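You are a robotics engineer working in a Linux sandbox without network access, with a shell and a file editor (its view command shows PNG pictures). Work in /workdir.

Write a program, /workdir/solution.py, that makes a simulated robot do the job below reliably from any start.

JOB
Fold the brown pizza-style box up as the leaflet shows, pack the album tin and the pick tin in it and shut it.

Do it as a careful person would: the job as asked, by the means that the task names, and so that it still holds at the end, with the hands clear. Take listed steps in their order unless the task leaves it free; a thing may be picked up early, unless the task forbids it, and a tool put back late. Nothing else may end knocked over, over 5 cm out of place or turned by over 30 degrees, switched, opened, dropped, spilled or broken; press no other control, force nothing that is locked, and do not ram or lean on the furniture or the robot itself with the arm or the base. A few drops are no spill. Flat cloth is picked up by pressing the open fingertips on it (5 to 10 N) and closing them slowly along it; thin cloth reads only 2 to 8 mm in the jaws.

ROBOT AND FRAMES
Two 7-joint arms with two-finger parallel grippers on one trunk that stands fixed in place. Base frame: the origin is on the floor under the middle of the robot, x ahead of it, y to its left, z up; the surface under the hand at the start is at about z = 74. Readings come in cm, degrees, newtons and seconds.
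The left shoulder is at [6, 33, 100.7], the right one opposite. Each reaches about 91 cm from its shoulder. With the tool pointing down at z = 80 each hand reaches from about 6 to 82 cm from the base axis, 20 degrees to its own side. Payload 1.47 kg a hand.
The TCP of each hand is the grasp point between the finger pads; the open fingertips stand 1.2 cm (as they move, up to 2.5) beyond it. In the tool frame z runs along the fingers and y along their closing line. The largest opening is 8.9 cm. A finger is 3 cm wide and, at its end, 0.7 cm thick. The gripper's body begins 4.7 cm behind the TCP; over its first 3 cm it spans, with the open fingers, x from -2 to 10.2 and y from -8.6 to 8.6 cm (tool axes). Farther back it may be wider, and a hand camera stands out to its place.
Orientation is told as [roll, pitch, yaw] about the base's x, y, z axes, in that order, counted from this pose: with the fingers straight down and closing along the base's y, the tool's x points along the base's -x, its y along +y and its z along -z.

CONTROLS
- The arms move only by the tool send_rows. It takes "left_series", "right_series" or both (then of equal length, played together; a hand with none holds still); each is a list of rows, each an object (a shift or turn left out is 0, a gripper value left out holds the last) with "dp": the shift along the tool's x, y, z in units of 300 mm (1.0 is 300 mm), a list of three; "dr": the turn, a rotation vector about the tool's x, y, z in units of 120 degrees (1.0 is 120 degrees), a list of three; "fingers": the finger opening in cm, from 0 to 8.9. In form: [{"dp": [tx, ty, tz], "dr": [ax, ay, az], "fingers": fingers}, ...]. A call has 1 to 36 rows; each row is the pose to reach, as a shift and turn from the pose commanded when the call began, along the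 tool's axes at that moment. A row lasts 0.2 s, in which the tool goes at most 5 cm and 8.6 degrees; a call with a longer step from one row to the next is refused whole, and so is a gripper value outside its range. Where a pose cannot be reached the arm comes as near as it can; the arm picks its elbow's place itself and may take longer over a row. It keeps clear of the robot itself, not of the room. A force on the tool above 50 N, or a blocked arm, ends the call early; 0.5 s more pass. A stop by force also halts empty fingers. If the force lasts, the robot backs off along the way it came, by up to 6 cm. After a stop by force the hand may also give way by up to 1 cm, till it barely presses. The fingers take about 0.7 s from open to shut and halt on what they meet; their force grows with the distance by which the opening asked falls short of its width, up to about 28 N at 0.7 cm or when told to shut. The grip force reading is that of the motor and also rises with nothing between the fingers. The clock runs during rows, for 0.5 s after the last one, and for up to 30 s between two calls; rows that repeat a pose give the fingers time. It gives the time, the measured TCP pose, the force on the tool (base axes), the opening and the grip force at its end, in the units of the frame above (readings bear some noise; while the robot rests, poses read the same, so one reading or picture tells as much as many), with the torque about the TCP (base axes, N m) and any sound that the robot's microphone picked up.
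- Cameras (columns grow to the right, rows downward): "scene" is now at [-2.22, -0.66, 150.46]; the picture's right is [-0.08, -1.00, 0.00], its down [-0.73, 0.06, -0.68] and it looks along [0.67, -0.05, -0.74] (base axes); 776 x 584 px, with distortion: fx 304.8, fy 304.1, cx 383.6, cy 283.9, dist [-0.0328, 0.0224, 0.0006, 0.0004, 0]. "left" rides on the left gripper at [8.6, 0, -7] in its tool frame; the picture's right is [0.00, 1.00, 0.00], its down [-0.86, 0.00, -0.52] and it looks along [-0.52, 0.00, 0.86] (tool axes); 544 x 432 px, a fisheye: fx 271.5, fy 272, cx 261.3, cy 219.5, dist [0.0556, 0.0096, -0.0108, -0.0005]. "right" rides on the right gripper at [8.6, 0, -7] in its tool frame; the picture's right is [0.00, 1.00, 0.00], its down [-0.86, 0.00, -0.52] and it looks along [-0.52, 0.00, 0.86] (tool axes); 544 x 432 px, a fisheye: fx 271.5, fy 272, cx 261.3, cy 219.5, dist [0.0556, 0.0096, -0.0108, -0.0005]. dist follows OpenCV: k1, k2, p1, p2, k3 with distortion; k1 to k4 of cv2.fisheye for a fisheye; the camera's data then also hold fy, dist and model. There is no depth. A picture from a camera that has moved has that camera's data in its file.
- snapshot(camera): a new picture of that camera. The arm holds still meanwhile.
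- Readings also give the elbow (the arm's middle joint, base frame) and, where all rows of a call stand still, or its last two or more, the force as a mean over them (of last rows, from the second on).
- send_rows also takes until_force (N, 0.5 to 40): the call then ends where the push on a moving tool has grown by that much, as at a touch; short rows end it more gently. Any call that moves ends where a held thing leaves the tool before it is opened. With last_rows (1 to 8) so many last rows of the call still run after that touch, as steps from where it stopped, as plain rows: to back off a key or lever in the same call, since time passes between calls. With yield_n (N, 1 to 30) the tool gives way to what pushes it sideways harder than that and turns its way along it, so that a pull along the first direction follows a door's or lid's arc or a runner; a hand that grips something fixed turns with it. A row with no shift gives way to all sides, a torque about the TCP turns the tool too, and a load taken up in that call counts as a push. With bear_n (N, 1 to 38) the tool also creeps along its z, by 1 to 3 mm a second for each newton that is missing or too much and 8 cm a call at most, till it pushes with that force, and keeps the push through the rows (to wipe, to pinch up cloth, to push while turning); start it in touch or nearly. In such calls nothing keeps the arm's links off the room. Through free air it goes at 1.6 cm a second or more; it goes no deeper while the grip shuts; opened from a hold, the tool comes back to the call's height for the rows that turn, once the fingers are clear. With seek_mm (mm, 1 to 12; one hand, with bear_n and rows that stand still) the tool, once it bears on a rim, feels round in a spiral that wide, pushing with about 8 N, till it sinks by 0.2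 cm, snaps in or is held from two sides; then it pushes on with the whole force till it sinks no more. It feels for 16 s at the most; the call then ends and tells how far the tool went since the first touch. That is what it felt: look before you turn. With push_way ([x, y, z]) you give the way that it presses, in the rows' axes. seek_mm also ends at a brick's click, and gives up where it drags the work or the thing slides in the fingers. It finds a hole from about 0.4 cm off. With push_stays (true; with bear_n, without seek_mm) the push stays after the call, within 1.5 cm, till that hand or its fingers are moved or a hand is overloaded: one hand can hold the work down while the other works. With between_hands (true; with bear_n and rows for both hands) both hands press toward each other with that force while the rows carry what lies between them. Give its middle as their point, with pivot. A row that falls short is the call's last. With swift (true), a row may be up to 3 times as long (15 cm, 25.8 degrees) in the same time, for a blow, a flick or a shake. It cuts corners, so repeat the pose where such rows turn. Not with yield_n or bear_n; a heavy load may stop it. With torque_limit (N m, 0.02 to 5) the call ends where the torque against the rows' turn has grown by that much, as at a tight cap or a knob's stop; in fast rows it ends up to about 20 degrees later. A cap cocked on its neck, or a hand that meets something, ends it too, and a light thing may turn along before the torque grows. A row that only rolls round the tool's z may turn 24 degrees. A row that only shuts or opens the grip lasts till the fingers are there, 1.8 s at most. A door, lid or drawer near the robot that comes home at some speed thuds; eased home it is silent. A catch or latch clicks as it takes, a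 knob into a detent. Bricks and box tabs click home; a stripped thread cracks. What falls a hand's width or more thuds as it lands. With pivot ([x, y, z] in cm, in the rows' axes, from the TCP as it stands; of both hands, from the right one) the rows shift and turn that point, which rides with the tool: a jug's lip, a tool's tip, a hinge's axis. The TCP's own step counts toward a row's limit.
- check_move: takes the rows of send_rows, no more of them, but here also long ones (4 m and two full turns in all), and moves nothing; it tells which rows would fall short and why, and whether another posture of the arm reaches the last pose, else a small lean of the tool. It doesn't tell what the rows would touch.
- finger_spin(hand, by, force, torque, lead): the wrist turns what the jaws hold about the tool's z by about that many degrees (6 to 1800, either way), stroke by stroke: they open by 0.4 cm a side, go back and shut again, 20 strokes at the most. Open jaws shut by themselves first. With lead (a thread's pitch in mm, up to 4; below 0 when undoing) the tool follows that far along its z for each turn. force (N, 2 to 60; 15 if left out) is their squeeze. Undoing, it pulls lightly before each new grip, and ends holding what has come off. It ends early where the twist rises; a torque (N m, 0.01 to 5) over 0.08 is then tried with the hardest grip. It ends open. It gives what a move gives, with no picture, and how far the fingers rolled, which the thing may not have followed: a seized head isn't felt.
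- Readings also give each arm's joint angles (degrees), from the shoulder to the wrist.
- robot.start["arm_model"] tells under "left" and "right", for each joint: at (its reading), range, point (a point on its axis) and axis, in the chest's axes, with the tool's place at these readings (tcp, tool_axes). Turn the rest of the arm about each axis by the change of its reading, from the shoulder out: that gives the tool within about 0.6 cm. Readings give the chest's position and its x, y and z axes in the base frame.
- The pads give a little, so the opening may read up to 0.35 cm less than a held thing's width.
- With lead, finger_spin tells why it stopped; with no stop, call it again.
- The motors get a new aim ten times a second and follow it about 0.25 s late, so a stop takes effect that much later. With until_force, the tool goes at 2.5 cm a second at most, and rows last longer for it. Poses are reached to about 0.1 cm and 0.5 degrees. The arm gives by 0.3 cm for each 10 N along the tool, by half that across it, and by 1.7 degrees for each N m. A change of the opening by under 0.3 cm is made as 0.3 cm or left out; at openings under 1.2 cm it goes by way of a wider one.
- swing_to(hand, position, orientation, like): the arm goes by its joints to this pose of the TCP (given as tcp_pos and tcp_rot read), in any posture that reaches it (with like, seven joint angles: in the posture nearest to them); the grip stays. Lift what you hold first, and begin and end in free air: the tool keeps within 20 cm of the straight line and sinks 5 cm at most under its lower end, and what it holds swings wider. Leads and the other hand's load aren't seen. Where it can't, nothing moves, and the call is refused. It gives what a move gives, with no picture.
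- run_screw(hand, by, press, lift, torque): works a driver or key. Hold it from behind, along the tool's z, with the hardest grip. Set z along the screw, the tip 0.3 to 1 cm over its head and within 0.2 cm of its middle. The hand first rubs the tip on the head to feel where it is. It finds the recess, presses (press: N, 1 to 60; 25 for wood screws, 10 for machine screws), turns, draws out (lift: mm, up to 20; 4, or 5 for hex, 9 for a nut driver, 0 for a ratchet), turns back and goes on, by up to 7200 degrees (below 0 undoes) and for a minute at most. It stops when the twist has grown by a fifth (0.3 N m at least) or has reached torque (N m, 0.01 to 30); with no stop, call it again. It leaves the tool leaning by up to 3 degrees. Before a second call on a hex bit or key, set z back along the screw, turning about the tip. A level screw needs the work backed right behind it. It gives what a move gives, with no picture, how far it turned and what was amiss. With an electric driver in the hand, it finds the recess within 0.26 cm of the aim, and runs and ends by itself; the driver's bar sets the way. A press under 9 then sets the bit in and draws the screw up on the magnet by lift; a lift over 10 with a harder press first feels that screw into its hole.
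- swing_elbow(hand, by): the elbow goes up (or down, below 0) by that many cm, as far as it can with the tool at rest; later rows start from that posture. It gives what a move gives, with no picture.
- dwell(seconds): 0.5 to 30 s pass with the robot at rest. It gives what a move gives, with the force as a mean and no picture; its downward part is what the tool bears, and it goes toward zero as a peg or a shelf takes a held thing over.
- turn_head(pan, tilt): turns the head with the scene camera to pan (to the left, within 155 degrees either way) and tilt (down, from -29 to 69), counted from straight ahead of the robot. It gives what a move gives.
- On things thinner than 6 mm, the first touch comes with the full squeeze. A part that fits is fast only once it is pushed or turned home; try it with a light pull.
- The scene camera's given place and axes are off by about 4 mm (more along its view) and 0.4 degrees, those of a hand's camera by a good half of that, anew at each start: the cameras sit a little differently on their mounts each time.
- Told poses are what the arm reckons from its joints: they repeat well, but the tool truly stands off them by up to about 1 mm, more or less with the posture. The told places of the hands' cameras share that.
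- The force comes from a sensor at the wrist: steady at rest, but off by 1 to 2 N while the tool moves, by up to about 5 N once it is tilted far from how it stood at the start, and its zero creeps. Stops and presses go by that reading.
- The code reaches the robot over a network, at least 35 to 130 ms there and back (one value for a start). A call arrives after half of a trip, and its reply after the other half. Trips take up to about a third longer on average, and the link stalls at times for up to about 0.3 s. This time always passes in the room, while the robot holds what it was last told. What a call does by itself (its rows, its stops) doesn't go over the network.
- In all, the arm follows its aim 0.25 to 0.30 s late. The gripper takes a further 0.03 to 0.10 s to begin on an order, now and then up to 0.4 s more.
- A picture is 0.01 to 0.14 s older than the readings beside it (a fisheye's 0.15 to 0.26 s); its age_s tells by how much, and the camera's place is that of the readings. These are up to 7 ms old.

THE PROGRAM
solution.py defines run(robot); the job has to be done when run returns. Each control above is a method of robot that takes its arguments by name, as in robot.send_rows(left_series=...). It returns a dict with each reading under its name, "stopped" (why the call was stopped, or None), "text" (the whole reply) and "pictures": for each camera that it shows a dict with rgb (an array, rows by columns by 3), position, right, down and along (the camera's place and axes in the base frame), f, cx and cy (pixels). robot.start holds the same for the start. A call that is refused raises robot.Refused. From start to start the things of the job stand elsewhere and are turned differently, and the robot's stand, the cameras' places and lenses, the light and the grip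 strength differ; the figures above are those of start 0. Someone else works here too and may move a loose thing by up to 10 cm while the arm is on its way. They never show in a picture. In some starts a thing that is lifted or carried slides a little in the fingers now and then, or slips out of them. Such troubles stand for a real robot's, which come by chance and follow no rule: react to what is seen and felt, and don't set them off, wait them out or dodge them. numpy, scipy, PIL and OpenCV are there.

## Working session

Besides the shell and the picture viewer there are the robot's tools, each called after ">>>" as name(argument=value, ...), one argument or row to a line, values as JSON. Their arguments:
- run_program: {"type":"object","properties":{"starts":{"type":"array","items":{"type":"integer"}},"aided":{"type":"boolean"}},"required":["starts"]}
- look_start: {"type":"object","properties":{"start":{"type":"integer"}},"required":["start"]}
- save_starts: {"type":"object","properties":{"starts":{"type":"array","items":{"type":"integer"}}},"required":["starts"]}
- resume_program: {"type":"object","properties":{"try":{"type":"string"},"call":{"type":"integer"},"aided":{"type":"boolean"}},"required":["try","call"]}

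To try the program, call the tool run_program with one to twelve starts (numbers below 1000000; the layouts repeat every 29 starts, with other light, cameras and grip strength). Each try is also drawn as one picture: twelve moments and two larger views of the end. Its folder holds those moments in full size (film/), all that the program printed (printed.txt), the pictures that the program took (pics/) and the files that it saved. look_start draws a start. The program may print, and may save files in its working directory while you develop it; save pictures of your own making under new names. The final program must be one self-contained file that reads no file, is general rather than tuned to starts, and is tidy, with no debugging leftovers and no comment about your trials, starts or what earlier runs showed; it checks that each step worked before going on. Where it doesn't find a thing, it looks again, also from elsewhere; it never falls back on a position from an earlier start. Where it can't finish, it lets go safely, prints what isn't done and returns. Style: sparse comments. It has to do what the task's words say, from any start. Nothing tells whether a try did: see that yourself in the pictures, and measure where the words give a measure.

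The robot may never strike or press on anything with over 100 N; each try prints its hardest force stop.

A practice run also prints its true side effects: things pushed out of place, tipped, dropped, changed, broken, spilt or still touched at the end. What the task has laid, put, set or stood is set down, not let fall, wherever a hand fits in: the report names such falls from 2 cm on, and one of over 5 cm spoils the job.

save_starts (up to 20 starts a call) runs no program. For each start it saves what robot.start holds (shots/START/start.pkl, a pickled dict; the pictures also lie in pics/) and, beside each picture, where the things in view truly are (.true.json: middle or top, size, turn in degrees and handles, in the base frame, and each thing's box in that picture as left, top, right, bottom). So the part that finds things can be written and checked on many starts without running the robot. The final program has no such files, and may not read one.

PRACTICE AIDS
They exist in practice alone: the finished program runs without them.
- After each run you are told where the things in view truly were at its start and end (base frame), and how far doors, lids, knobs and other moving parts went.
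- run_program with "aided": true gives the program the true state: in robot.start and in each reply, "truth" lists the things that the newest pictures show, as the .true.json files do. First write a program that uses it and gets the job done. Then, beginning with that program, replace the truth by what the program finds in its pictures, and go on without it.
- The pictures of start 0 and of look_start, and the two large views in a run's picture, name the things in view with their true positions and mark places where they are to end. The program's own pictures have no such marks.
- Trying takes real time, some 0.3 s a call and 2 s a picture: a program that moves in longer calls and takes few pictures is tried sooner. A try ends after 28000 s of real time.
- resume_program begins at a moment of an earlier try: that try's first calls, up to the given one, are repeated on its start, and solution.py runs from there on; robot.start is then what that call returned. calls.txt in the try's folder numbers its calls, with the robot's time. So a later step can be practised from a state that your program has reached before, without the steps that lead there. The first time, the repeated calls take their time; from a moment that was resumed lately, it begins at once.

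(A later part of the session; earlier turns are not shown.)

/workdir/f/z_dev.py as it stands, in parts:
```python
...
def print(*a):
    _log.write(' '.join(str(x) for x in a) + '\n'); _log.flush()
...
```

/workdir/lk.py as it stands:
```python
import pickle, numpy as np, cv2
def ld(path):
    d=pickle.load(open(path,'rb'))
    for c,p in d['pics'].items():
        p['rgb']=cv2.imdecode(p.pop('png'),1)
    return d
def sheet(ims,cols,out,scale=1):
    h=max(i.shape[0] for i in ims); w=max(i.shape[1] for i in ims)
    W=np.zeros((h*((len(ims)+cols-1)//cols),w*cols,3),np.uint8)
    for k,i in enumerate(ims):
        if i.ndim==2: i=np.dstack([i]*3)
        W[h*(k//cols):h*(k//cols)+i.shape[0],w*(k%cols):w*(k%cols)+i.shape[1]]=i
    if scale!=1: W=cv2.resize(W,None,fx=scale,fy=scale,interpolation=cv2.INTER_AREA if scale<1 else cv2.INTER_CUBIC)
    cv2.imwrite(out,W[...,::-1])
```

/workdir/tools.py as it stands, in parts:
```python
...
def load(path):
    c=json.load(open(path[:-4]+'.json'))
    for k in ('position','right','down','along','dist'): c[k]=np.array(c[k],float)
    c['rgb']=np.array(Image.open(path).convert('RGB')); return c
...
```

```bash
cd /workdir; sed -n 280,540p f/d_job.py; cat q.py p.sh mkx.py; cat smoke.py
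```

```text
            self.bend({k: 90 for k in ("front",) + SIDES})

        def roll():
            box = self.box
            steps = [np.r_[a, a + polar(gap, 125)] for a, gap in
                     ((np.array([14.5, 1.8]), 8.8), (np.array([10.8, 1.8]), 8.8), (on_wall(65, 4), 8.8),
                      (on_wall(88, 4.2), 8.8), (on_wall(88, 4.2), 5.8))]
            steps += [np.r_[on_wall(90, a), on_inner(angle, b)] for angle, a, b in
                      ((70, 3.8, 3.5), (90, 3.4, 3.5), (110, 3, 3.8), (125, 2.6, 4.1), (135, 2.2, 4.3),
                       (145, 1.6, 4.5), (155, 1.2, 4.6))]
            first = jaws(box, steps[0][:2], steps[0][2:])
            rig.travel(right=first.shifted(box.v * 3))
            steady()
            self.eyes.state.update({k: 90.0 for k in SANDWICH})
            rig.move("right", first)
            for a, b in zip(steps, steps[1:]):
                rig.move("right", *[jaws(box, p[:2], p[2:]) for p in glide([a, b], 0.4)])
                self.eyes.peek("right", "left")

        def pinch(z, tilt=-2, width=1.0):
            return at(self.box(0, 7.85 - width / 2, z), upright(wrap(self.box.yaw, 180), tilt, self.box.yaw - 90))

        def lock(_):
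            if self.angle("front") < 75:
                rig.sounds = ""
                roll()
            else:
                rig.travel(right=pinch(1.3, 0, 3.6).opened(4.5))
                steady()
            rig.grip("right", 0.0)
            # Rocking the pinch walks the tabs over the bottom; a pinch that slides down draws them into their slots.
            for tilt in [-2] + [12, -2] * 12:
                rig.move("right", pinch(1.3, tilt, rig.width("right")), angle=4)
                self.eyes.peek("right", "left")
                if tilt < 0 and (rig.width("right") < 1.05 or "click" in rig.sounds):
                    break
            for z in (3.2, 3.7, 2.7):
                if rig.width("right") < 1.1 and "click" not in rig.sounds:
                    rig.grip("right", 2.5)
                    rig.move("right", pinch(z).opened(2.5))
                    rig.grip("right", 0.0)
                    rig.attempt("right", pinch(z - 2), step=0.3, until_force=36)
                    self.eyes.peek("right", "left")
            rig.grip("right", 3.0)
            self.look()
            if self.angle("front") > 75:
                self.bend({"front": 90})
                self.touch("right", at(self.box(0, 7.15, 6.2), upright(wrap(self.box.yaw + 90))), 20)
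                self.eyes.peek("right", "left")

        self.eyes.locked = SANDWICH
        self.until(locked, lock, "the inner wall doesn't lock", 5)
        self.eyes.locked += ("front",) + SIDES
        self.eyes.state.update({k: 90.0 for k in self.eyes.locked})

    def fold_lid(self):
        turned = Frame(self.edge + 6.2, 10, -6)

        def wing(n):
            self.bring(self.station(-1) if w == -1 else turned, -20, 1.5)
            box, R, (hand, holder) = self.box, upright(0, 40, 0), HANDS[::w]
            self.rig.travel(**{holder: at(box(2 * w, -30, 18), upright(0)), hand: at(box(-15 * w, -15, 12), R)})
            self.hold(holder, 2 * w, -22)
            self.bend({("wing", -w): 92})
            self.fold(hand, box(-8.7 * w, -19.5), -w * box.u, R, 3.2, 167 + 3 * n, 5 + 5 * n)

        def flap(n):
            self.bring(turned, -30, 1.5)
            box, R = self.box, upright(-100, 40, 80)
            self.rig.travel(right=at(box(-6, -37, 12), R))
            self.hold("left", 0, -19)
            self.bend({"flap": 50})
            self.fold("right", box(-6, -27.2), -box.v, R, 3.4, 95 + 5 * n, 0.5)

        for w in (-1, 1):
            self.until(lambda: self.angle("wing", -w) > 87, wing, "a wing doesn't stay up")
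        self.until(lambda: self.angle("flap") > 40, flap, "the flap doesn't stay up")

    def raise_back(self):
        rig = self.rig

        def fold(n):
            self.bring(Frame(self.edge + 6.2, 10, -6), -25, 1.5)
            box, R = self.box, upright(-100, 40, 80)
            crease, out = box(-6.3, -7.6), -box.v
            a, q = arc(crease, out, R, 17.5, 0), at(box(0, 7.35, 2.5), upright(box.yaw), gap=4.0)
            rig.travel(left=q.shifted(Z * 8), right=a.shifted(out * 7 + Z * 3))
            self.confirm("left")
            rig.move("left", q)
            rig.grip("left", 0.0)
            self.bend({"back": 40})
            rig.move("right", a.shifted(out * 7 - Z * 2.5), a.shifted(-Z * 2.5), step=2, until_force=12)
            rig.move("right", *[arc(crease, out, R, 17.5, t) for t in range(-4, 102, 5)])
            rig.wait(2 + 3 * n)
            self.eyes.peek("right", "left")
            rig.move("right", *[arc(crease, out, R, 17.5, t) for t in range(95, 25, -5)])
            rig.move("right", rig.aim["right"].shifted(out * 8))
            rig.move("right", Pose([45, -35, TABLE + 22], R))
            rig.grip("left", 3.5)

        self.until(lambda: self.angle("back") > 30, fold, "the back wall doesn't stay up")

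    def packing_place(self):
        def shift(_):
            box = self.box
            q = at(box(0, 7.35, 2.5), upright(box.yaw), gap=4.0)
            rig.travel(22, left=q.shifted(Z * 8), right=parked("right"))
            self.confirm("left")
            rig.move("left", q)
            rig.grip("left", 0.0)
            there = box.carried(rig.aim["left"], goal)
            self.eyes.expect(goal)
            rig.attempt("left", rig.aim["left"].shifted(Z * 0.3), there.shifted(Z * 0.3), there, step=1.5)
            rig.grip("left", 3.5)

        rig, goal = self.rig, Frame(max(self.edge + 10.5, 50), 0, 0)
        self.until(lambda: np.linalg.norm(self.box.o - goal.o) < 2 and abs(self.box.yaw) < 6, shift,
                   "the box doesn't stay where it is put")

    def over_tin(self, hand, p, z, heading=None):
        """Fingertips over a point, leaning outwards as far as the arm's reach needs."""
        outwards = bearing(p - shoulder(hand))
        lean = np.interp(np.linalg.norm(p - shoulder(hand)), [66, 84], [10, 38])
        return at(p + Z * z, upright(outwards, lean, outwards), [-HALF_FINGER, 0, 2.5], 2.0)

    def spot(self, tin):
        """Finds a tin from the head, with the arms out of the way."""
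        for y in (46, 60, 30):
            self.rig.travel(22, **{h: Pose([46 - y / 10, y * SIDE[h], TABLE + 25], upright(0)) for h in HANDS})
            place = self.eyes.tin(tin, "scene", Frame(self.edge + 25, self.corner - 32, 0), 35)
            if place:
                return place
        raise Lost(f"the {tin.name} can't be found")

    def approach(self, hand, tin, place):
        """Brings a hand's camera before a tin and follows it till it lies where it was last seen."""
        for _ in range(4):
            q = self.over_tin(hand, place.o, tin.height)
            self.rig.travel(20, **{hand: q.shifted(-12 * q.R[:, 2]).opened(8.9)})
            last, place = place, self.eyes.tin(tin, hand, place, 13)
            if place is None:
                break
            if np.linalg.norm(place.o - last.o) < 3:
                return place
        raise Trouble(f"the {tin.name} isn't where it was")

    def pull(self, hand, tin, place, goal):
        """Draws a tin along under a fingertip."""
        rig = self.rig
        rig.move(hand, self.over_tin(hand, place.o, 6.5))
        rig.attempt(hand, self.over_tin(hand, place.o, tin.height), step=0.5, until_force=4)
        rig.press(hand, 4)
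        q = rig.aim[hand]
        z = (q.p + q.R @ [-HALF_FINGER, 0, 2.5])[2] - TABLE
        rig.attempt(hand, *[self.over_tin(hand, p, z) for p in glide([place.o, goal], 1.0)],
                    bear_n=4, push_way=(q.R.T @ -Z).tolist())
        rig.rise(hand)
        return self.approach(hand, tin, Frame(*goal[:2], 0))

    def pack(self, tin):
        rig, packed = self.rig, []

        def fetch(_):
            self.packing_place()
            box, place = self.box, self.spot(tin)
            hand = "left" if place.o[1] > -4 else "right"
            place, berth = self.approach(hand, tin, place), box(*tin.berth)
            inside = np.all(np.abs((place.o - box.o) @ box.R) < [9.2, 7.7, 1])
            if inside:
                place = self.pull(hand, tin, place, berth)
            for _ in range(3):
                if np.linalg.norm(place.o - shoulder(hand)) > 69:
                    y = min(SIDE[hand] * np.clip(SIDE[hand] * place.o[1], 10, 33), self.corner - 6)
                    place = self.pull(hand, tin, place, np.array([box.o[0] + 16.7, y, TABLE]))
            heading, pads = wrap(place.yaw, 180), [0, 0, reach(tin.width)]
            q = at(place(0, 0, 0.3 + 0.3 * inside), upright(heading), pads, tin.width + 2.4)
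            rig.travel(**{hand: q.shifted(Z * 7)})
            seen = self.eyes.tin(tin, hand, place, 6)
            if seen is None or np.linalg.norm(seen.o - place.o) > 0.8:
                raise Trouble(f"the {tin.name} isn't where it was")
            rig.move(hand, q.shifted(Z * 2.5))
            rig.move(hand, q, step=0.5, until_force=6)
            rig.grip(hand, 0.0)
            if abs(rig.width(hand) - tin.width) > 0.5:
                raise Trouble(f"the {tin.name} isn't in the fingers")
            q = at(berth + Z * 1.5, upright(box.yaw + np.copysign(90, heading)), pads)
            detour = [] if inside else [Pose(box(16, 0, 9), q.R)]
            if rig.attempt(hand, rig.aim[hand].shifted(Z * 6.4), *detour, q.shifted(Z * 5.2), step=3):
                raise Trouble(f"the {tin.name} was lost on the way")
            self.confirm(hand)
            rig.attempt(hand, q, step=2)
            rig.attempt(hand, q.shifted(-Z * 1.4), step=0.3, until_force=3)
            rig.grip(hand, tin.width + 1)
            rig.rise(hand, height=16)
            seen = self.eyes.tin(tin, hand, Frame(*berth[:2], 0), 6)
            if seen and np.linalg.norm(seen.o - berth) < 1.5:
                packed.append(tin)

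        self.until(lambda: packed, fetch, f"the {tin.name} doesn't get into the box", 6)

    def shut(self):
        rig = self.rig

        def cage(lid, flap, tilt=None):
            a = on_flap(lid, flap, 2.3)
            if tilt is not None:
                return jaws(self.box, a, a + polar(4, 180 - tilt))
            c, s = polar(2.3, flap)
            return jaws(self.box, a, on_lid(lid, 14.3 + c - np.sqrt(16 - s * s)))

        def home(lid, tilt):
            b = on_lid(lid, 10.8)
            return jaws(self.box, b - polar(4, 180 - tilt), b)

        def tuck(n):
            box, back, lid = self.box, self.angle("back"), self.angle("lid")
            R, out = upright(box.yaw - 90, 40, box.yaw + 90), -box.v

            def under(back, lid):
                return arc(box(-1.5, *(np.array([-7.6, 0]) + polar(5.3, 180 - back))), out, R, 12.2 - lid / 24, back + lid)

            a = under(back, lid - 18)
            rig.travel(23, right=a.shifted(out * 7))
            top = at(box(0, 7.35, 6.1), upright(box.yaw + 90, 55, box.yaw - 90), [HALF_FINGER, 0, 2.45])
            self.touch("left", top, 8, 5)
            self.bend({"back": 90, "lid": 90})
            rig.move("right", a, *[under(t, lid) for t in np.linspace(back, 90, 6)], step=2)
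            rig.move("right", *[under(90, t) for t in np.linspace(lid, 58, 7)], step=1)
            self.eyes.peek("right", "left")
            rig.resync("left")
            off, q = rig.aim["left"], cage(58, 50, 22)
            rig.move("left", off.shifted(Z + box.v), off.shifted(2 * Z + 7 * box.v), step=1.5)
            rig.move("left", q.shifted(9 * box.v + 4 * Z), q.shifted(4 * Z))
            rig.move("left", q, cage(61, 62, 22), step=0.8)
            self.eyes.peek("left", "right")
            stop = at(box(0, -7.8, 2.5), upright(box.yaw - 90), [-HALF_FINGER, 0, 2.45])
            rig.move("right", rig.aim["right"].shifted(out * 10), stop.shifted(out * 2))
            rig.move("right", stop, step=0.7)
            for q in [cage(*k) for k in ((62, 65), (63, 80), (64, 95), (64, 108), (65, 118 + 3 * n))]:
                rig.move("left", q, step=0.4, angle=4)
                self.eyes.peek("left", "right")
            for q in [cage(*k) for k in ((71, 119), (76, 113))] + [home(*k) for k in ((79, 19), (82, 13), (85, 6), (87, 2), (88.5, -1))]:
                rig.move("left", q, step=0.4, angle=4, until_force=12)
                self.eyes.peek("left", "right")
            rig.wait(3)
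            rig.move("left", rig.aim["left"].shifted(Z * 2), step=0.4)
            rig.move("right", stop.shifted(out * 3), step=0.7)
            self.eyes.state["flap"] = 90

        self.until(lambda: self.angle("lid") + self.angle("back") > 176, tuck, "the lid doesn't stay shut")

    def steps(self):
        return [("find the box", self.survey), ("bring it to the table's edge", self.calibrate),
                ("fold the sides up", self.fold_sides), ("fold the ears in", self.fold_ears),
                ("raise the front wall", self.raise_front), ("roll and lock the inner wall", self.roll_front),
                ("fold the lid's wings and flap", self.fold_lid), ("raise the back wall", self.raise_back),
                *[(f"pack the {tin.name}", lambda tin=tin: self.pack(tin)) for tin in TINS],
                ("shut the lid", self.shut)]
# q.py runprefix... : compact logs
import sys,glob,re
for a in sys.argv[1:]:
  for d in sorted(glob.glob(f'/workdir/runs/{a}*')):
    print('==',d.split('/')[-1]); out=[]; fmax=0
    try: L=open(d+'/log.txt').read().splitlines()
    except Exception: L=open(d+'/printed.txt').read().splitlines()[-8:]
    for l in L:
        m=re.match(r'\s+\[\d+\] [lr] F\[(.*?)\]',l)
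        if m: fmax=max(fmax,sum(float(x)**2 for x in m[1].split(','))**.5); continue
        if 'left the tool' in l and 'STOP' in l: out.append('slip'+l.split()[0]); continue
        if 'TOUCH' in l or 'force on the tool changed' in l or 'grown' in l: out.append('touch'+l.split()[0]); continue
        if 'STEP' in l:
            if fmax>12: out.append(f'Fmax{fmax:.0f}')
            fmax=0; out.append('\n'+l.split()[0]+'S'+l.split()[2]); continue
        m=re.match(r'\[\d+\] look(\d+) q(\S+) (\S+ \S+ \S+) (\[.*?\])?(.*)',l)
        if m:
            e=[abs(float(x)) for x in m[4][1:-1].split()] if m[4] else [0,0,0]
            bad=e[0]>.3 or e[1]>.3 or e[2]>.9 or float(m[2])<.75
            out.append(f"L{m[1]}"+(f" q{m[2]} {m[3]} {m[4]}" if bad else '')+' '+m[5].strip()); continue
        m=re.match(r'\s+\[\d+\] tin(\d+) (\w)\w+ tin (\w+) (None|\[.*?\]) \[(.*?)\]',l)
        if m:
            if m[4]=='None': out.append(f'tin{m[1]} {m[3]} None [{m[5]}]'); continue
            p=[float(x) for x in m[4][1:-1].split()]; t=[float(x) for x in m[5].split()]
            e=((p[0]-t[0])**2+(p[1]-t[1])**2)**.5 if t else 0; y=(p[2]-t[3]+90)%180-90 if t else 0
            out.append(f"t{m[1]}{m[3][0]}({p[0]:.0f},{p[1]:.0f})"+(f" err{e:.1f},{y:.0f}" if e>(2.5 if m[3]=='scene' else .5) or abs(y)>(15 if m[3]=='scene' else 4) else '')); continue
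        out.append(re.sub(r'\s+',' ',l.strip())[:170])
    if fmax>12: out.append(f'Fmax{fmax:.0f}')
    print('|'.join(o.strip(' ') for o in out))
#!/bin/bash
d=$(ls -d runs/* | tail -1); [ -n "$1" ] && d=$(ls -d runs/$1*)
echo $d; (cat $d/log.txt; tail -n 2 $d/printed.txt) 2>/dev/null | grep -v '^[. ]*$' | grep -v "stops so far" | sed 's/the force on the tool changed.*/TOUCH/' | cut -c1-${2:-200}
# mkx.py state.pkl body.py : experiment with job j, rig
import sys,pickle,subprocess,glob,textwrap
subprocess.run(['python3','mk.py','0','99','2',glob.glob(sys.argv[1])[0]],check=True)
s=open('solution.py').read(); s=s[:s.rindex('def run(robot)')]
s+='''def run(robot):
    j = Job(robot); JOB.append(j); rig = j.rig
    j.eyes.state, j.eyes.locked, (j.edge, j.corner) = RESUME
    box = j.box
    try:
'''+textwrap.indent(open(sys.argv[2]).read(),'        ')+'''
    except Exception:
        print(traceback.format_exc()[-700:])
'''
compile(s,'s','exec'); open('solution.py','w').write(s)
# mock run of the job logic: ideal arms, eyes that believe the expectation
import sys, pickle, numpy as np, importlib.util, random
from scipy.spatial.transform import Rotation
src=''.join(open(f'/workdir/f/{n}.py').read() for n in ('a_geo','b_rig','c_see','d_job'))
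if len(sys.argv)>1: src=open(sys.argv[1]).read()
import types; M=types.ModuleType('m'); exec(compile(src,'m.py','exec'),M.__dict__); open('/tmp/m.py','w').write(src)
class Robot:
    class Refused(Exception): pass
    def __init__(s):
        s.start=dict(pickle.load(open('shots/0/start.pkl','rb'))); s.r=dict(s.start); s.n=0; s.t=0; s.held=None
    def out(s,**k): s.n+=1; return {**s.r,'stopped':None,'clock':s.t,**k}
    def send_rows(s,left_series=None,right_series=None,**o):
        for h,rows in (('left',left_series),('right',right_series)):
            if not rows: continue
            assert 1<=len(rows)<=36
            R=Rotation.from_euler('xyz',s.r[h+'_tcp_rot'],degrees=True).as_matrix()@M.DOWN; p=np.array(s.r[h+'_tcp_pos']); lp=np.zeros(3); lR=np.eye(3)
            for w in rows:
                d=np.array(w['dp'])*30; Q=Rotation.from_rotvec(np.array(w['dr'])*120,degrees=True).as_matrix()
                assert np.linalg.norm(d-lp)<=5.001,('step',np.linalg.norm(d-lp)); a=np.linalg.norm(M.rotvec(lR.T@Q)); assert a<=8.601,('turn',a); lp,lR=d,Q
                if 'fingers' in w: s.r[h+'_width']=s.held if (w['fingers']==0 and s.held) else w['fingers']
            s.r[h+'_tcp_pos']=(p+R@d).tolist(); s.r[h+'_tcp_rot']=Rotation.from_matrix(R@Q@M.DOWN).as_euler('xyz',degrees=True).tolist()
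        s.t+=0.5+0.2*len(left_series or right_series)
        return s.out(heard='click')
    def dwell(s,seconds): s.t+=seconds; return s.out()
    def swing_to(s,hand,position,orientation,like): s.r[hand+'_tcp_pos']=position; s.r[hand+'_tcp_rot']=orientation; return s.out()
def trial(box,tins):
    r=Robot(); E=M.Eyes; seen={}
    def discover(self): self.expect(M.Frame(*box)); self.quality=1; return True
    def tin(self,t,camera,near,radius):
        r.held=t.width
        if camera=='scene': return M.Frame(*tins[t.name])
        return near
    E.take=lambda self,*c:[]; E.discover=discover; E.track=lambda self,*a,**k:True; E.unmoved=lambda self,c:True; E.calibrate=lambda self,v:None; E.tin=tin; E.peek=lambda *a:None
    M.pale_table=lambda v,b:(40,20)
    if hasattr(M,'run'): M.run(r)
    else:
        job=M.Job(r)
        for name,step in job.steps(): step()
    print('ok',r.n,'calls',round(r.t),'s')
trial((60,-25,0),{'album tin':(81,-18,10),'pick tin':(70,10,100)})
trial((56,-8,178),{'album tin':(81,15,10),'pick tin':(82,-30,100)})
```

```bash
cd /workdir; sed -n '/STEP 5/,/STEP 6/p' runs/054_start79/log.txt | cut -c1-170; for s in 117 76 84 85 86; do echo == $s; sed -n '/STEP 5/,/STEP 6/p' runs/054_start$s/log.txt | cut -c1-150 | tail -n +12; done
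```

```text
[311] STEP 5 roll and lock the inner wall
   [322] l F[-0.2, 0.2, 3.3] w9.04 
   [326] r F[0.3, -0.1, -0.4] w8.8 
   [327] r F[0.7, -1.0, -1.0] w8.84 
   [329] r F[0.0, -2.9, -0.7] w8.88 
   [331] r F[0.2, -2.5, -0.6] w5.84 
   [332] r F[-0.2, -2.5, 0.2] w5.12 
   [334] r F[-1.0, -3.5, 2.5] w4.76 
   [336] STOP stopped in row 4 (right hand): the held thing left the tool; the commanded pose is now the measured one
   [337] r F[0.0, -0.3, 1.7] w4.6 
   [339] r F[-0.7, -1.9, 4.3] w4.28 
   [340] STOP stopped in row 2 (right hand): the held thing left the tool; the commanded pose is now the measured one
   [342] r F[-0.7, 1.2, 4.0] w4.0 
   [343] STOP stopped in row 2 (right hand): the held thing left the tool; the commanded pose is now the measured one
   [344] r F[1.3, -0.3, 3.8] w3.64 
   [345] r F[-0.5, 0.3, 5.2] w2.96 
   [347] r F[-0.1, -2.6, 7.8] w2.4 
   [349] r F[-0.6, -0.4, 9.1] w2.24 
   [351] r F[-2.9, -4.6, 13.5] w2.24 
   [353] r F[-2.7, -1.8, 13.5] w2.0 
   [354] r F[-1.3, -1.6, 8.6] w2.04 
   [356] r F[-0.1, 1.1, 11.1] w1.56 
   [358] r F[-0.5, 0.0, 7.6] w1.48 
   [359] r F[0.4, 4.0, 9.3] w1.52 
   [361] r F[1.1, -2.7, 4.2] w0.96 
   [366] STOP stopped in row 7 (right hand): the force on the tool changed by as much as was asked; the commanded pose now l
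   [366] r F[-0.7, 0.6, 1.7] w0.96 
   [371] STOP stopped in row 7 (right hand): the force on the tool changed by as much as was asked; the commanded pose now l
   [371] r F[-0.1, -1.8, 2.9] w1.12 
[378] look22 q0.82 47.1 -11.4 175.9 [-0.04  0.14 -0.13] front=53(54) top=90(56) inner=90(58) s+=86(86) e++=90(85) s-=88(86) e-+=90(85) 
[386] look23 q0.80 47.1 -11.4 175.9 [-0.03  0.14 -0.11]  
   [394] conf24 True q0.71
   [397] l F[-0.5, 0.7, 6.2] w9.12 
   [400] r F[0.4, -0.3, 0.1] w8.8 
   [402] r F[0.5, -1.6, -1.0] w8.84 
   [403] r F[1.0, -3.2, -1.3] w8.88 
   [405] r F[0.2, -1.8, -1.0] w5.84 
   [407] r F[-0.3, -4.0, 1.4] w5.08 
   [408] r F[-0.8, -4.7, 1.9] w4.84 
   [410] r F[-0.9, -4.7, 2.7] w4.56 
   [411] r F[-0.5, -4.4, 3.4] w4.36 
   [412] STOP stopped in row 2 (right hand): the held thing left the tool; the commanded pose is now the measured one
   [413] r F[-0.2, -3.1, 2.3] w4.0 
   [414] r F[0.1, -2.1, 2.6] w3.56 
   [415] r F[0.3, -2.2, 3.2] w3.0 
   [418] r F[0.8, 4.0, 2.4] w0.96 
   [424] STOP stopped in row 7 (right hand): the force on the tool changed by as much as was asked; the commanded pose now l
   [424] r F[0.8, 1.7, 0.1] w0.96 
   [429] HEARD click, click
   [429] STOP stopped in row 7 (right hand): the force on the tool changed by as much as was asked; the commanded pose now l
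   [429] r F[0.3, 1.5, 0.5] w0.96 
[436] look25 q0.91 45.9 -10.6 172.9 [-0.09  0.08 -0.15] front=82(90) top=90(80) inner=90(99) s+=89(86) e++=90(90) s-=91(91) e-+=90(90) 
   [448] r F[-6.4, -1.6, 19.7] w0.0 
[455] look27 q0.90 45.9 -10.6 173.0 [-0.06  0.21 -0.12] front=83(90) top=90(88) inner=90(91) s+=90(89) 
[455] STEP 6 fold the lid's wings and flap
== 117
   [375] r F[0.1, -0.9, 4.5] w3.65 
   [377] STOP stopped in row 2 (right hand): the held thing left the tool; the commanded pose is now the measured one
   [378] r F[-0.4, -0.4, 3.7] w3.01 
   [381] r F[-4.1, -2.8, 10.0] w2.27 
   [382] r F[-1.1, 0.4, 7.7] w2.18 
   [384] r F[-3.2, -2.2, 10.9] w2.21 
   [385] r F[-2.8, -0.9, 10.7] w1.73 
   [387] r F[-1.6, -0.1, 7.6] w1.73 
   [389] r F[2.0, 3.7, 4.2] w1.57 
   [391] r F[0.5, -1.4, 3.2] w0.96 
   [396] r F[-10.4, -3.6, 29.4] w0.96 
   [402] HEARD click, click
   [402] r F[-10.6, -3.6, 29.6] w0.96 
[410] look24 q0.93 46.8 -15.8 176.0 [-0.09  0.04  0.03] front=89(90) top=90(80) inner=90(99) s+=92(91) e++=90(90) s-=92(91) e-+=90(90) 
   [422] r F[-7.4, 0.1, 19.8] w0.0 
[428] look26 q0.92 46.8 -15.8 175.9 [-0.08  0.03 -0.05] front=89(90) top=90(89) inner=90(90) 
[428] STEP 6 fold the lid's wings and flap
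== 76
   [375] STOP stopped in row 2 (right hand): the held thing left the tool; the commanded pose is now the measured one
   [376] r F[-0.9, 0.0, 2.0] w3.57 
   [377] STOP stopped in row 2 (right hand): the held thing left the tool; the commanded pose is now the measured one
   [378] r F[0.4, 2.5, -0.1] w3.0 
   [380] r F[-2.8, 0.6, 5.2] w2.32 
   [382] r F[-1.9, 1.8, 7.0] w1.48 
   [383] r F[-1.2, 1.8, 5.7] w0.91 
   [385] HEARD click, click
   [389] r F[-11.4, -2.2, 30.3] w0.95 
[397] look24 q0.93 46.9 -16.6 177.2 [0.1  0.04 0.02] front=90(90) top=90(81) inner=90(98) s+=90(74) e++=90(90) s-=92(91) e-+=90(90) 
   [409] r F[-6.6, -0.2, 21.0] w0.0 
[415] look26 q0.92 47.0 -16.5 177.2 [0.05 0.07 0.04] front=89(90) top=90(90) inner=90(89) s+=90(90) 
[415] STEP 6 fold the lid's wings and flap
== 84
   [336] r F[-0.2, 0.1, 5.5] w4.01 
   [337] STOP stopped in row 2 (right hand): the held thing left the tool; the commanded pose is now the measured one
   [338] r F[-0.4, 2.6, 2.4] w3.6 
   [339] r F[-0.6, 0.8, 5.7] w2.69 
   [341] r F[-1.7, 0.0, 7.5] w2.35 
   [343] r F[-1.3, -1.3, 11.9] w1.61 
   [344] r F[-0.5, 1.4, 7.9] w1.51 
   [345] r F[-0.2, 6.5, 8.8] w1.56 
   [347] r F[-0.5, -3.8, 5.0] w0.96 
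   [352] STOP stopped in row 7 (right hand): the force on the tool changed by as much as was asked; the commanded pose now l
   [352] r F[0.4, -0.1, 0.7] w0.96 
   [354] HEARD click, click
   [356] STOP stopped in row 7 (right hand): the force on the tool changed by as much as was asked; the commanded pose now l
   [356] r F[-1.7, -1.6, 2.5] w1.01 
[364] look22 q0.91 47.2 -11.3 175.4 [-0.13 -0.01  0.01] front=83(90) top=90(80) inner=90(99) s+=93(91) e++=90(90) s-=92(91) e-+=90(90) 
   [376] r F[-7.5, -0.2, 20.8] w0.0 
[382] look24 q0.92 47.2 -11.3 175.3 [-0.14 -0.04 -0.08] front=83(90) top=90(90) inner=90(90) 
[382] STEP 6 fold the lid's wings and flap
== 85
   [340] r F[0.2, -1.0, 4.0] w3.95 
   [341] STOP stopped in row 2 (right hand): the held thing left the tool; the commanded pose is now the measured one
   [343] r F[1.3, -0.7, 4.5] w3.61 
   [344] r F[0.4, -1.0, 5.5] w2.88 
   [346] r F[-3.1, -4.2, 11.9] w2.35 
   [348] r F[-1.5, -1.5, 10.8] w2.24 
   [349] r F[-4.2, -5.4, 14.3] w2.24 
   [350] r F[0.3, -2.6, 9.5] w1.99 
   [352] r F[-0.2, -2.5, 8.7] w2.04 
   [354] r F[1.9, 1.0, 5.1] w1.57 
   [355] r F[0.1, -1.3, 5.9] w1.51 
   [356] r F[2.8, 5.0, 4.6] w1.57 
   [358] r F[0.4, -3.6, 4.2] w0.95 
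   [363] STOP stopped in row 7 (right hand): the force on the tool changed by as much as was asked; the commanded pose now l
   [363] r F[-0.7, -1.0, 1.2] w0.95 
   [366] HEARD click, click
   [368] STOP stopped in row 7 (right hand): the force on the tool changed by as much as was asked; the commanded pose now l
   [368] r F[-1.5, -0.5, 1.4] w0.95 
[374] look23 q0.91 47.1 -11.2 176.6 [-0.13  0.05 -0.56] front=90(90) top=90(80) inner=90(99) s+=94(91) e++=90(90) s-=91(91) e-+=90(90) 
   [386] r F[-6.6, 0.1, 20.1] w0.0 
[392] look25 q0.92 47.2 -11.3 176.7 [-0.03  0.04 -0.41] front=89(90) top=90(90) inner=90(90) 
[392] STEP 6 fold the lid's wings and flap
== 86
   [352] STOP stopped in row 2 (right hand): the held thing left the tool; the commanded pose is now the measured one
   [354] r F[0.9, 0.1, 4.8] w3.56 
   [354] r F[0.0, -0.7, 5.6] w2.92 
   [357] r F[-2.0, -3.1, 9.5] w2.32 
   [358] r F[-0.3, -0.5, 8.3] w2.2 
   [360] r F[-2.6, -3.4, 11.4] w2.2 
   [361] r F[0.1, -1.5, 10.2] w1.64 
   [362] r F[0.1, 0.3, 7.4] w1.64 
   [364] r F[2.0, 4.8, 8.9] w1.52 
   [366] r F[-0.6, -2.8, 6.6] w0.96 
   [371] STOP stopped in row 7 (right hand): the force on the tool changed by as much as was asked; the commanded pose now l
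   [371] r F[-1.2, -0.8, 2.0] w0.96 
   [376] STOP stopped in row 7 (right hand): the force on the tool changed by as much as was asked; the commanded pose now l
   [376] r F[-0.1, 0.3, 1.7] w0.96 
   [381] HEARD click, click
   [381] STOP stopped in row 7 (right hand): the force on the tool changed by as much as was asked; the commanded pose now l
   [381] r F[-1.1, -2.1, 2.1] w0.96 
[387] look24 q0.96 46.8 -16.4 176.5 [-0.14  0.1  -0.11] front=89(90) top=90(80) inner=90(99) s+=93(91) e++=90(90) s-=90(91) e-+=90(90) 
   [399] r F[-6.7, 0.4, 20.3] w0.0 
[405] look26 q0.96 46.9 -16.4 176.5 [-0.13  0.05 -0.03] front=89(90) top=90(89) inner=90(90) 
[405] STEP 6 fold the lid's wings and flap
```

```bash
cd /workdir; sed -n '/STEP 8/,$p' runs/054_start85/log.txt | cut -c1-200; ls runs/054_start85/ runs/054_start85/film; tail -n 40 runs/054_start85/calls.txt | cut -c1-200
```

```text
[557] STEP 8 pack the album tin
   [563] conf36 True q0.70
[574] look37 q0.86 50.6 0.0 -0.4 [ 0.09  0.03 -0.37] flap=54(49) 
   [579] tin38 album tin scene [ 79.31 -10.32 143.  ] [ 79.3 -11.1  74.9 -37. ]
   [584] tin39 album tin right [ 79.31 -10.92 142.  ] [ 79.3 -11.1  74.9 -37. ]
   [599] tin40 album tin right [ 67.17 -11.04 146.  ] [ 67.1 -11.1  74.9 -35. ]
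   [603] tin41 album tin right [ 67.17 -11.16 144.  ] [ 67.1 -11.1  74.9 -35. ]
   [612] STOP stopped in row 14 (right hand): the held thing left the tool; the commanded pose is now the measured one
the album tin was lost on the way; looking again
[618] look42 q0.86 50.7 0.0 -0.6 [ 0.26  0.02 -0.57]  
   [623] tin43 album tin scene None [ 63.3  -0.2  74.9 -91. ]
   [626] tin44 album tin scene None [ 63.3  -0.2  74.9 -91. ]
   [629] tin45 album tin scene None [ 63.3  -0.2  74.9 -91. ]
8, in <lambda>
    *[(f"pack the {tin.name}", lambda tin=tin: self.pack(tin)) for tin in TINS],
                                               ~~~~~~~~~^^^^^
  File "solution.py", line 1090, in pack
    self.until(lambda: packed, fetch, f"the {tin.name} doesn't get into the box", 6)
    ~~~~~~~~~~^^^^^^^^^^^^^^^^^^^^^^^^^^^^^^^^^^^^^^^^^^^^^^^^^^^^^^^^^^^^^^^^^^^^^^
  File "solution.py", line 712, in until
    action(n)
    ~~~~~~^^^
  File "solution.py", line 1056, in fetch
    box, place = self.box, self.spot(tin)
                           ~~~~~~~~~^^^^^
  File "solution.py", line 1024, in spot
    raise Lost(f"the {tin.name} can't be found")
<run_path>.Lost: the album tin can't be found

runs/054_start85/:
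001_disc.pkl
002_look.pkl
003_look.pkl
004_look.pkl
005_cal.pkl
006_conf.pkl
007_look.pkl
008_conf.pkl
009_look.pkl
010_conf.pkl
011_look.pkl
012_conf.pkl
013_look.pkl
014_conf.pkl
015_look.pkl
016_conf.pkl
017_look.pkl
018_conf.pkl
019_look.pkl
020_conf.pkl
021_look.pkl
022_conf.pkl
023_look.pkl
024_conf.pkl
025_look.pkl
026_conf.pkl
027_look.pkl
028_conf.pkl
029_look.pkl
030_conf.pkl
031_look.pkl
032_conf.pkl
033_look.pkl
034_conf.pkl
035_look.pkl
036_conf.pkl
037_look.pkl
038_tin.pkl
039_tin.pkl
040_tin.pkl
041_tin.pkl
042_look.pkl
043_tin.pkl
044_tin.pkl
045_tin.pkl
calls.txt
film
film.png
log.txt
pics
printed.txt
solution.py

runs/054_start85/film:
00_0s.png
01_29s.png
02_59s.png
03_102s.png
04_131s.png
05_187s.png
06_234s.png
07_332s.png
08_414s.png
09_572s.png
10_623s.png
11_629s.png
320 573.5 s dwell
321 573.5 s snapshot
322 573.6 s snapshot
323 576.8 s send_rows
324 577.6 s send_rows
325 578.6 s dwell
326 578.7 s snapshot
327 582.6 s send_rows
328 583.7 s dwell
329 583.8 s snapshot
330 586.2 s send_rows
331 589.6 s send_rows
332 591.2 s send_rows
333 594.4 s send_rows
334 596.1 s send_rows
335 598.3 s send_rows
336 599.4 s dwell
337 599.4 s snapshot
338 602.0 s send_rows
339 603.1 s dwell
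340 603.1 s snapshot
341 604.2 s send_rows
342 606.6 s send_rows
343 608.3 s send_rows
344 611.6 s send_rows
345 613.0 s send_rows
346 613.8 s send_rows
347 617.2 s send_rows
348 618.2 s dwell
349 618.3 s snapshot
350 618.4 s snapshot
351 621.6 s send_rows
352 622.7 s dwell
353 622.7 s snapshot
354 624.6 s send_rows
355 625.7 s dwell
356 625.7 s snapshot
357 628.3 s send_rows
358 629.3 s dwell
359 629.4 s snapshot
```

View /workdir/runs/054_start85/film.png

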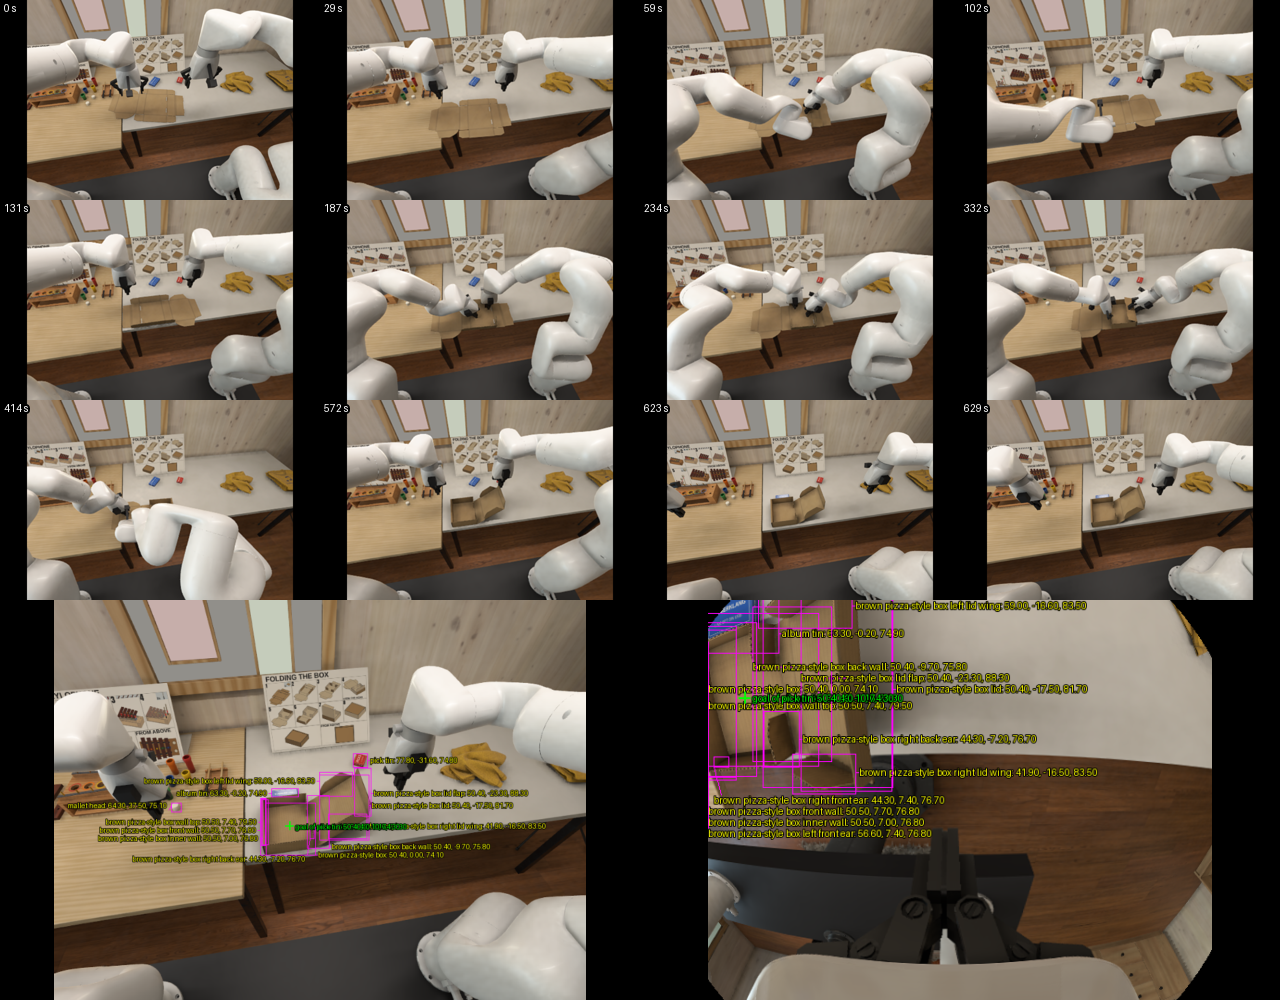

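```bash
cd /workdir; cat v4.py; cat vt.py | head -60; ls runs/054_start85/pics | tail -12; python3 - <<'E'
import json,glob
for s in range(29):
    T=json.load(open(glob.glob(f'shots/{s}/**/*scene*.true.json',recursive=True)[0]))
    if isinstance(T,dict): T=T['things']
    print(s,[(t['name'][:9],t.get('centre',t.get('top'))[:2]) for t in T if 'brown' not in t['name']])
E
```

```text
from vt import *
def pic(p):
    c=json.load(open(p+'.json')); c={k:(np.array(v) if isinstance(v,list) else v) for k,v in c.items()}; c['rgb']=cv2.imread(p+'.png')[...,::-1].copy(); return c
def survey(d):
    f=sorted(x[:-4] for x in glob.glob(d+'/pics/*.png') if '000_' not in x)[:3]
    s=pickle.load(open(d+'/001_disc.pkl','rb'))['state']
    return [View(x.split('_')[-1],pic(x)) for x in f],Frame(s['x'],s['y'],s['yaw'])
if __name__=='__main__':
    ims=[]
    for d in ['runs/049_start59','runs/049_start78','runs/048_start66']:
        V,box=survey(d); xs,ys=np.arange(100,15,-0.25),np.arange(66,-66,-0.3)
        ims.append(np.hstack([v.plan(v.lens['rgb'],xs,ys) for v in V]))
    cv2.imwrite('v.png',np.vstack(ims)[...,::-1])
import time, glob, json, pickle
exec(open('/workdir/f/a_geo.py').read()); exec(open('/workdir/f/c_see.py').read())
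from lk import *
np.set_printoptions(precision=2,suppress=True,linewidth=200)
FLAT={k:0.0 for k in SHAPE.keys[1:]}
def truestate(d):
    s={**FLAT,**d['fold'],'x':d['box'][0],'y':d['box'][1],'yaw':d['box'][2]}
    for k in (1,-1):
        if ('side',k) not in d['fold'] or (abs(s['side',k])<3 and abs(s['ear',k,1])>20): s['side',k]=s['side',-k]
    return s
def draw(view,state,scale=2,crop=True):
    im=cv2.resize(view.lens['rgb'],None,fx=scale,fy=scale,interpolation=cv2.INTER_CUBIC)
    e=Edges(view,state,1)
    for p,n,m in zip(e.pixels,e.normal,e.match.max(1)):
        t=n[::-1]*[1,-1]*3; q=(p+0.5)*scale-0.5
        cv2.line(im,tuple(np.int32((q-t*scale)*16).tolist()),tuple(np.int32((q+t*scale)*16).tolist()),(0,255,0) if m>0.45 else (0,0,255) if m>0.3 else (255,0,0),1,cv2.LINE_AA,4)
    return im[:int(300*scale)] if crop else im
def views_of(d,cams=('left','right')): return [View(c,d['pics'][c]) for c in cams if c in d['pics']]
POSE={'x':2,'y':2,'yaw':4}
def shot(s):
    st=pickle.load(open(f'shots/{s}/start.pkl','rb')); T={}
    for f in glob.glob(f'shots/{s}/pics/*.true.json'):
        t=json.load(open(f)); t=t['things'] if isinstance(t,dict) else t
        T.update({x['name'].replace('brown pizza-style box','').strip():x for x in t})
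    c=T['']['centre']; yaw=T['']['yaw']+180
    for n in ('back wall','lid','front wall','inner wall','lid flap'):
        if n in T: yaw=bearing(np.array(T[n]['axis'])*(1 if n in ('front wall','inner wall') else -1)); break
    return st,{**FLAT,'x':c[0],'y':c[1],'yaw':yaw},T
def CAM(n,p=0.25,r=0.25): return {(n,k):(p if k<3 else r) for k in range(6)}
def rec(path):
    d=pickle.load(open(glob.glob(path)[0],'rb')); V=[]
    for n,p in d['pics']:
        p['rgb']=cv2.imdecode(p.pop('png'),1); V.append(View(n,p))
    mounted(V,d['state']); return d,V
384_right.json
384_right.png
394_left.json
394_left.png
395_right.json
395_right.png
398_scene.json
398_scene.png
401_scene.json
401_scene.png
404_scene.json
404_scene.png
0 [('album tin', [82.6, 0.3]), ('pick tin', [81.2, -20.4])]
1 [('album tin', [81.9, -5.7]), ('pick tin', [81.4, -29.2]), ('mallet st', [75.8, 17.6]), ('mallet he', [64.3, 32.5])]
2 [('album tin', [81.2, -17.8]), ('pick tin', [82.3, -29.4]), ('mallet st', [75.8, 17.6])]
3 [('album tin', [81.9, 6.1]), ('pick tin', [81.7, -4.9]), ('mallet he', [64.3, 42.5]), ('mallet st', [75.8, 27.6])]
4 [('album tin', [79.6, 2.9]), ('pick tin', [82.7, -14.6])]
5 [('album tin', [83.8, 16.9]), ('pick tin', [72.0, -16.8]), ('yellow t-', [67.5, -65.8])]
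6 [('album tin', [76.3, 19.7]), ('pick tin', [78.2, 7.2]), ('mallet st', [75.8, 37.6]), ('mallet st', [75.8, 42.4])]
7 [('album tin', [76.5, 1.9]), ('pick tin', [82.4, -25.9]), ('green res', [69.8, 40.8]), ('mallet he', [64.3, 37.5]), ('blue reso', [76.3, 40.8]), ('mallet he', [69.8, 34.5]), ('orange-do', [74.8, 77.5])]
8 [('album tin', [81.5, 11.6]), ('pick tin', [80.9, -15.5])]
9 [('album tin', [82.2, 7.0]), ('pick tin', [81.8, -6.2]), ('mallet st', [75.8, 27.6])]
10 [('album tin', [82.0, 14.4]), ('pick tin', [84.4, 2.9])]
11 [('album tin', [81.5, 1.3]), ('pick tin', [80.3, -9.5])]
12 [('album tin', [82.2, 2.8]), ('pick tin', [82.9, -19.0]), ('mallet st', [75.8, 27.6])]
13 [('album tin', [82.9, -2.2]), ('pick tin', [82.2, -11.9])]
14 [('album tin', [80.7, 13.2]), ('pick tin', [82.7, -7.7]), ('mallet he', [64.3, 42.5]), ('green res', [69.8, 45.8]), ('orange-do', [74.8, 82.5])]
15 [('album tin', [79.7, -16.8]), ('pick tin', [81.9, 11.0]), ('mallet he', [64.3, 52.5])]
16 [('album tin', [79.2, 18.1]), ('pick tin', [80.6, -4.5]), ('mallet he', [64.3, 52.5]), ('green res', [69.8, 55.8])]
17 [('album tin', [82.0, 7.6]), ('pick tin', [82.6, -14.2]), ('mallet st', [75.8, 37.6]), ('mallet he', [64.3, 52.5]), ('mallet st', [75.8, 42.5]), ('mallet he', [69.8, 49.5])]
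18 [('album tin', [71.5, -0.9]), ('pick tin', [82.9, -18.5]), ('green res', [69.8, 35.8]), ('mallet he', [64.3, 32.5]), ('orange-do', [74.8, 72.5]), ('blue reso', [76.3, 35.8]), ('green-dot', [74.8, 78.3])]
19 [('album tin', [79.4, 3.6]), ('pick tin', [81.7, -10.4]), ('mallet st', [75.8, 27.6]), ('mallet st', [75.8, 32.5])]
20 [('album tin', [81.5, -3.0]), ('pick tin', [81.7, 5.6])]
21 [('album tin', [73.2, 8.1]), ('pick tin', [80.8, -24.2]), ('mallet he', [64.3, 42.5]), ('green res', [69.8, 45.8]), ('mallet he', [69.8, 39.5]), ('blue reso', [76.3, 45.8]), ('yellow re', [76.3, 39.5]), ('orange-do', [74.8, 82.5])]
22 [('album tin', [77.1, -5.2]), ('pick tin', [81.9, -16.9]), ('mallet st', [75.8, 22.6]), ('mallet st', [75.8, 27.5]), ('stick res', [75.8, 25.0]), ('mallet he', [69.8, 34.5]), ('mallet he', [64.3, 37.5])]
23 [('album tin', [79.8, 15.7]), ('pick tin', [82.7, -6.5])]
24 [('album tin', [80.0, 10.9]), ('pick tin', [82.7, -20.5])]
25 [('album tin', [74.3, 33.5]), ('pick tin', [75.8, 10.1])]
26 [('album tin', [74.2, 6.0]), ('pick tin', [76.6, -5.3]), ('mallet st', [75.8, 27.6])]
27 [('album tin', [79.3, -11.1]), ('pick tin', [77.8, -31.6])]
28 [('album tin', [81.5, -2.5]), ('pick tin', [83.1, -25.4]), ('mallet st', [75.8, 17.6]), ('mallet he', [64.3, 32.5]), ('mallet st', [75.8, 22.5]), ('mallet he', [69.8, 29.5])]
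```

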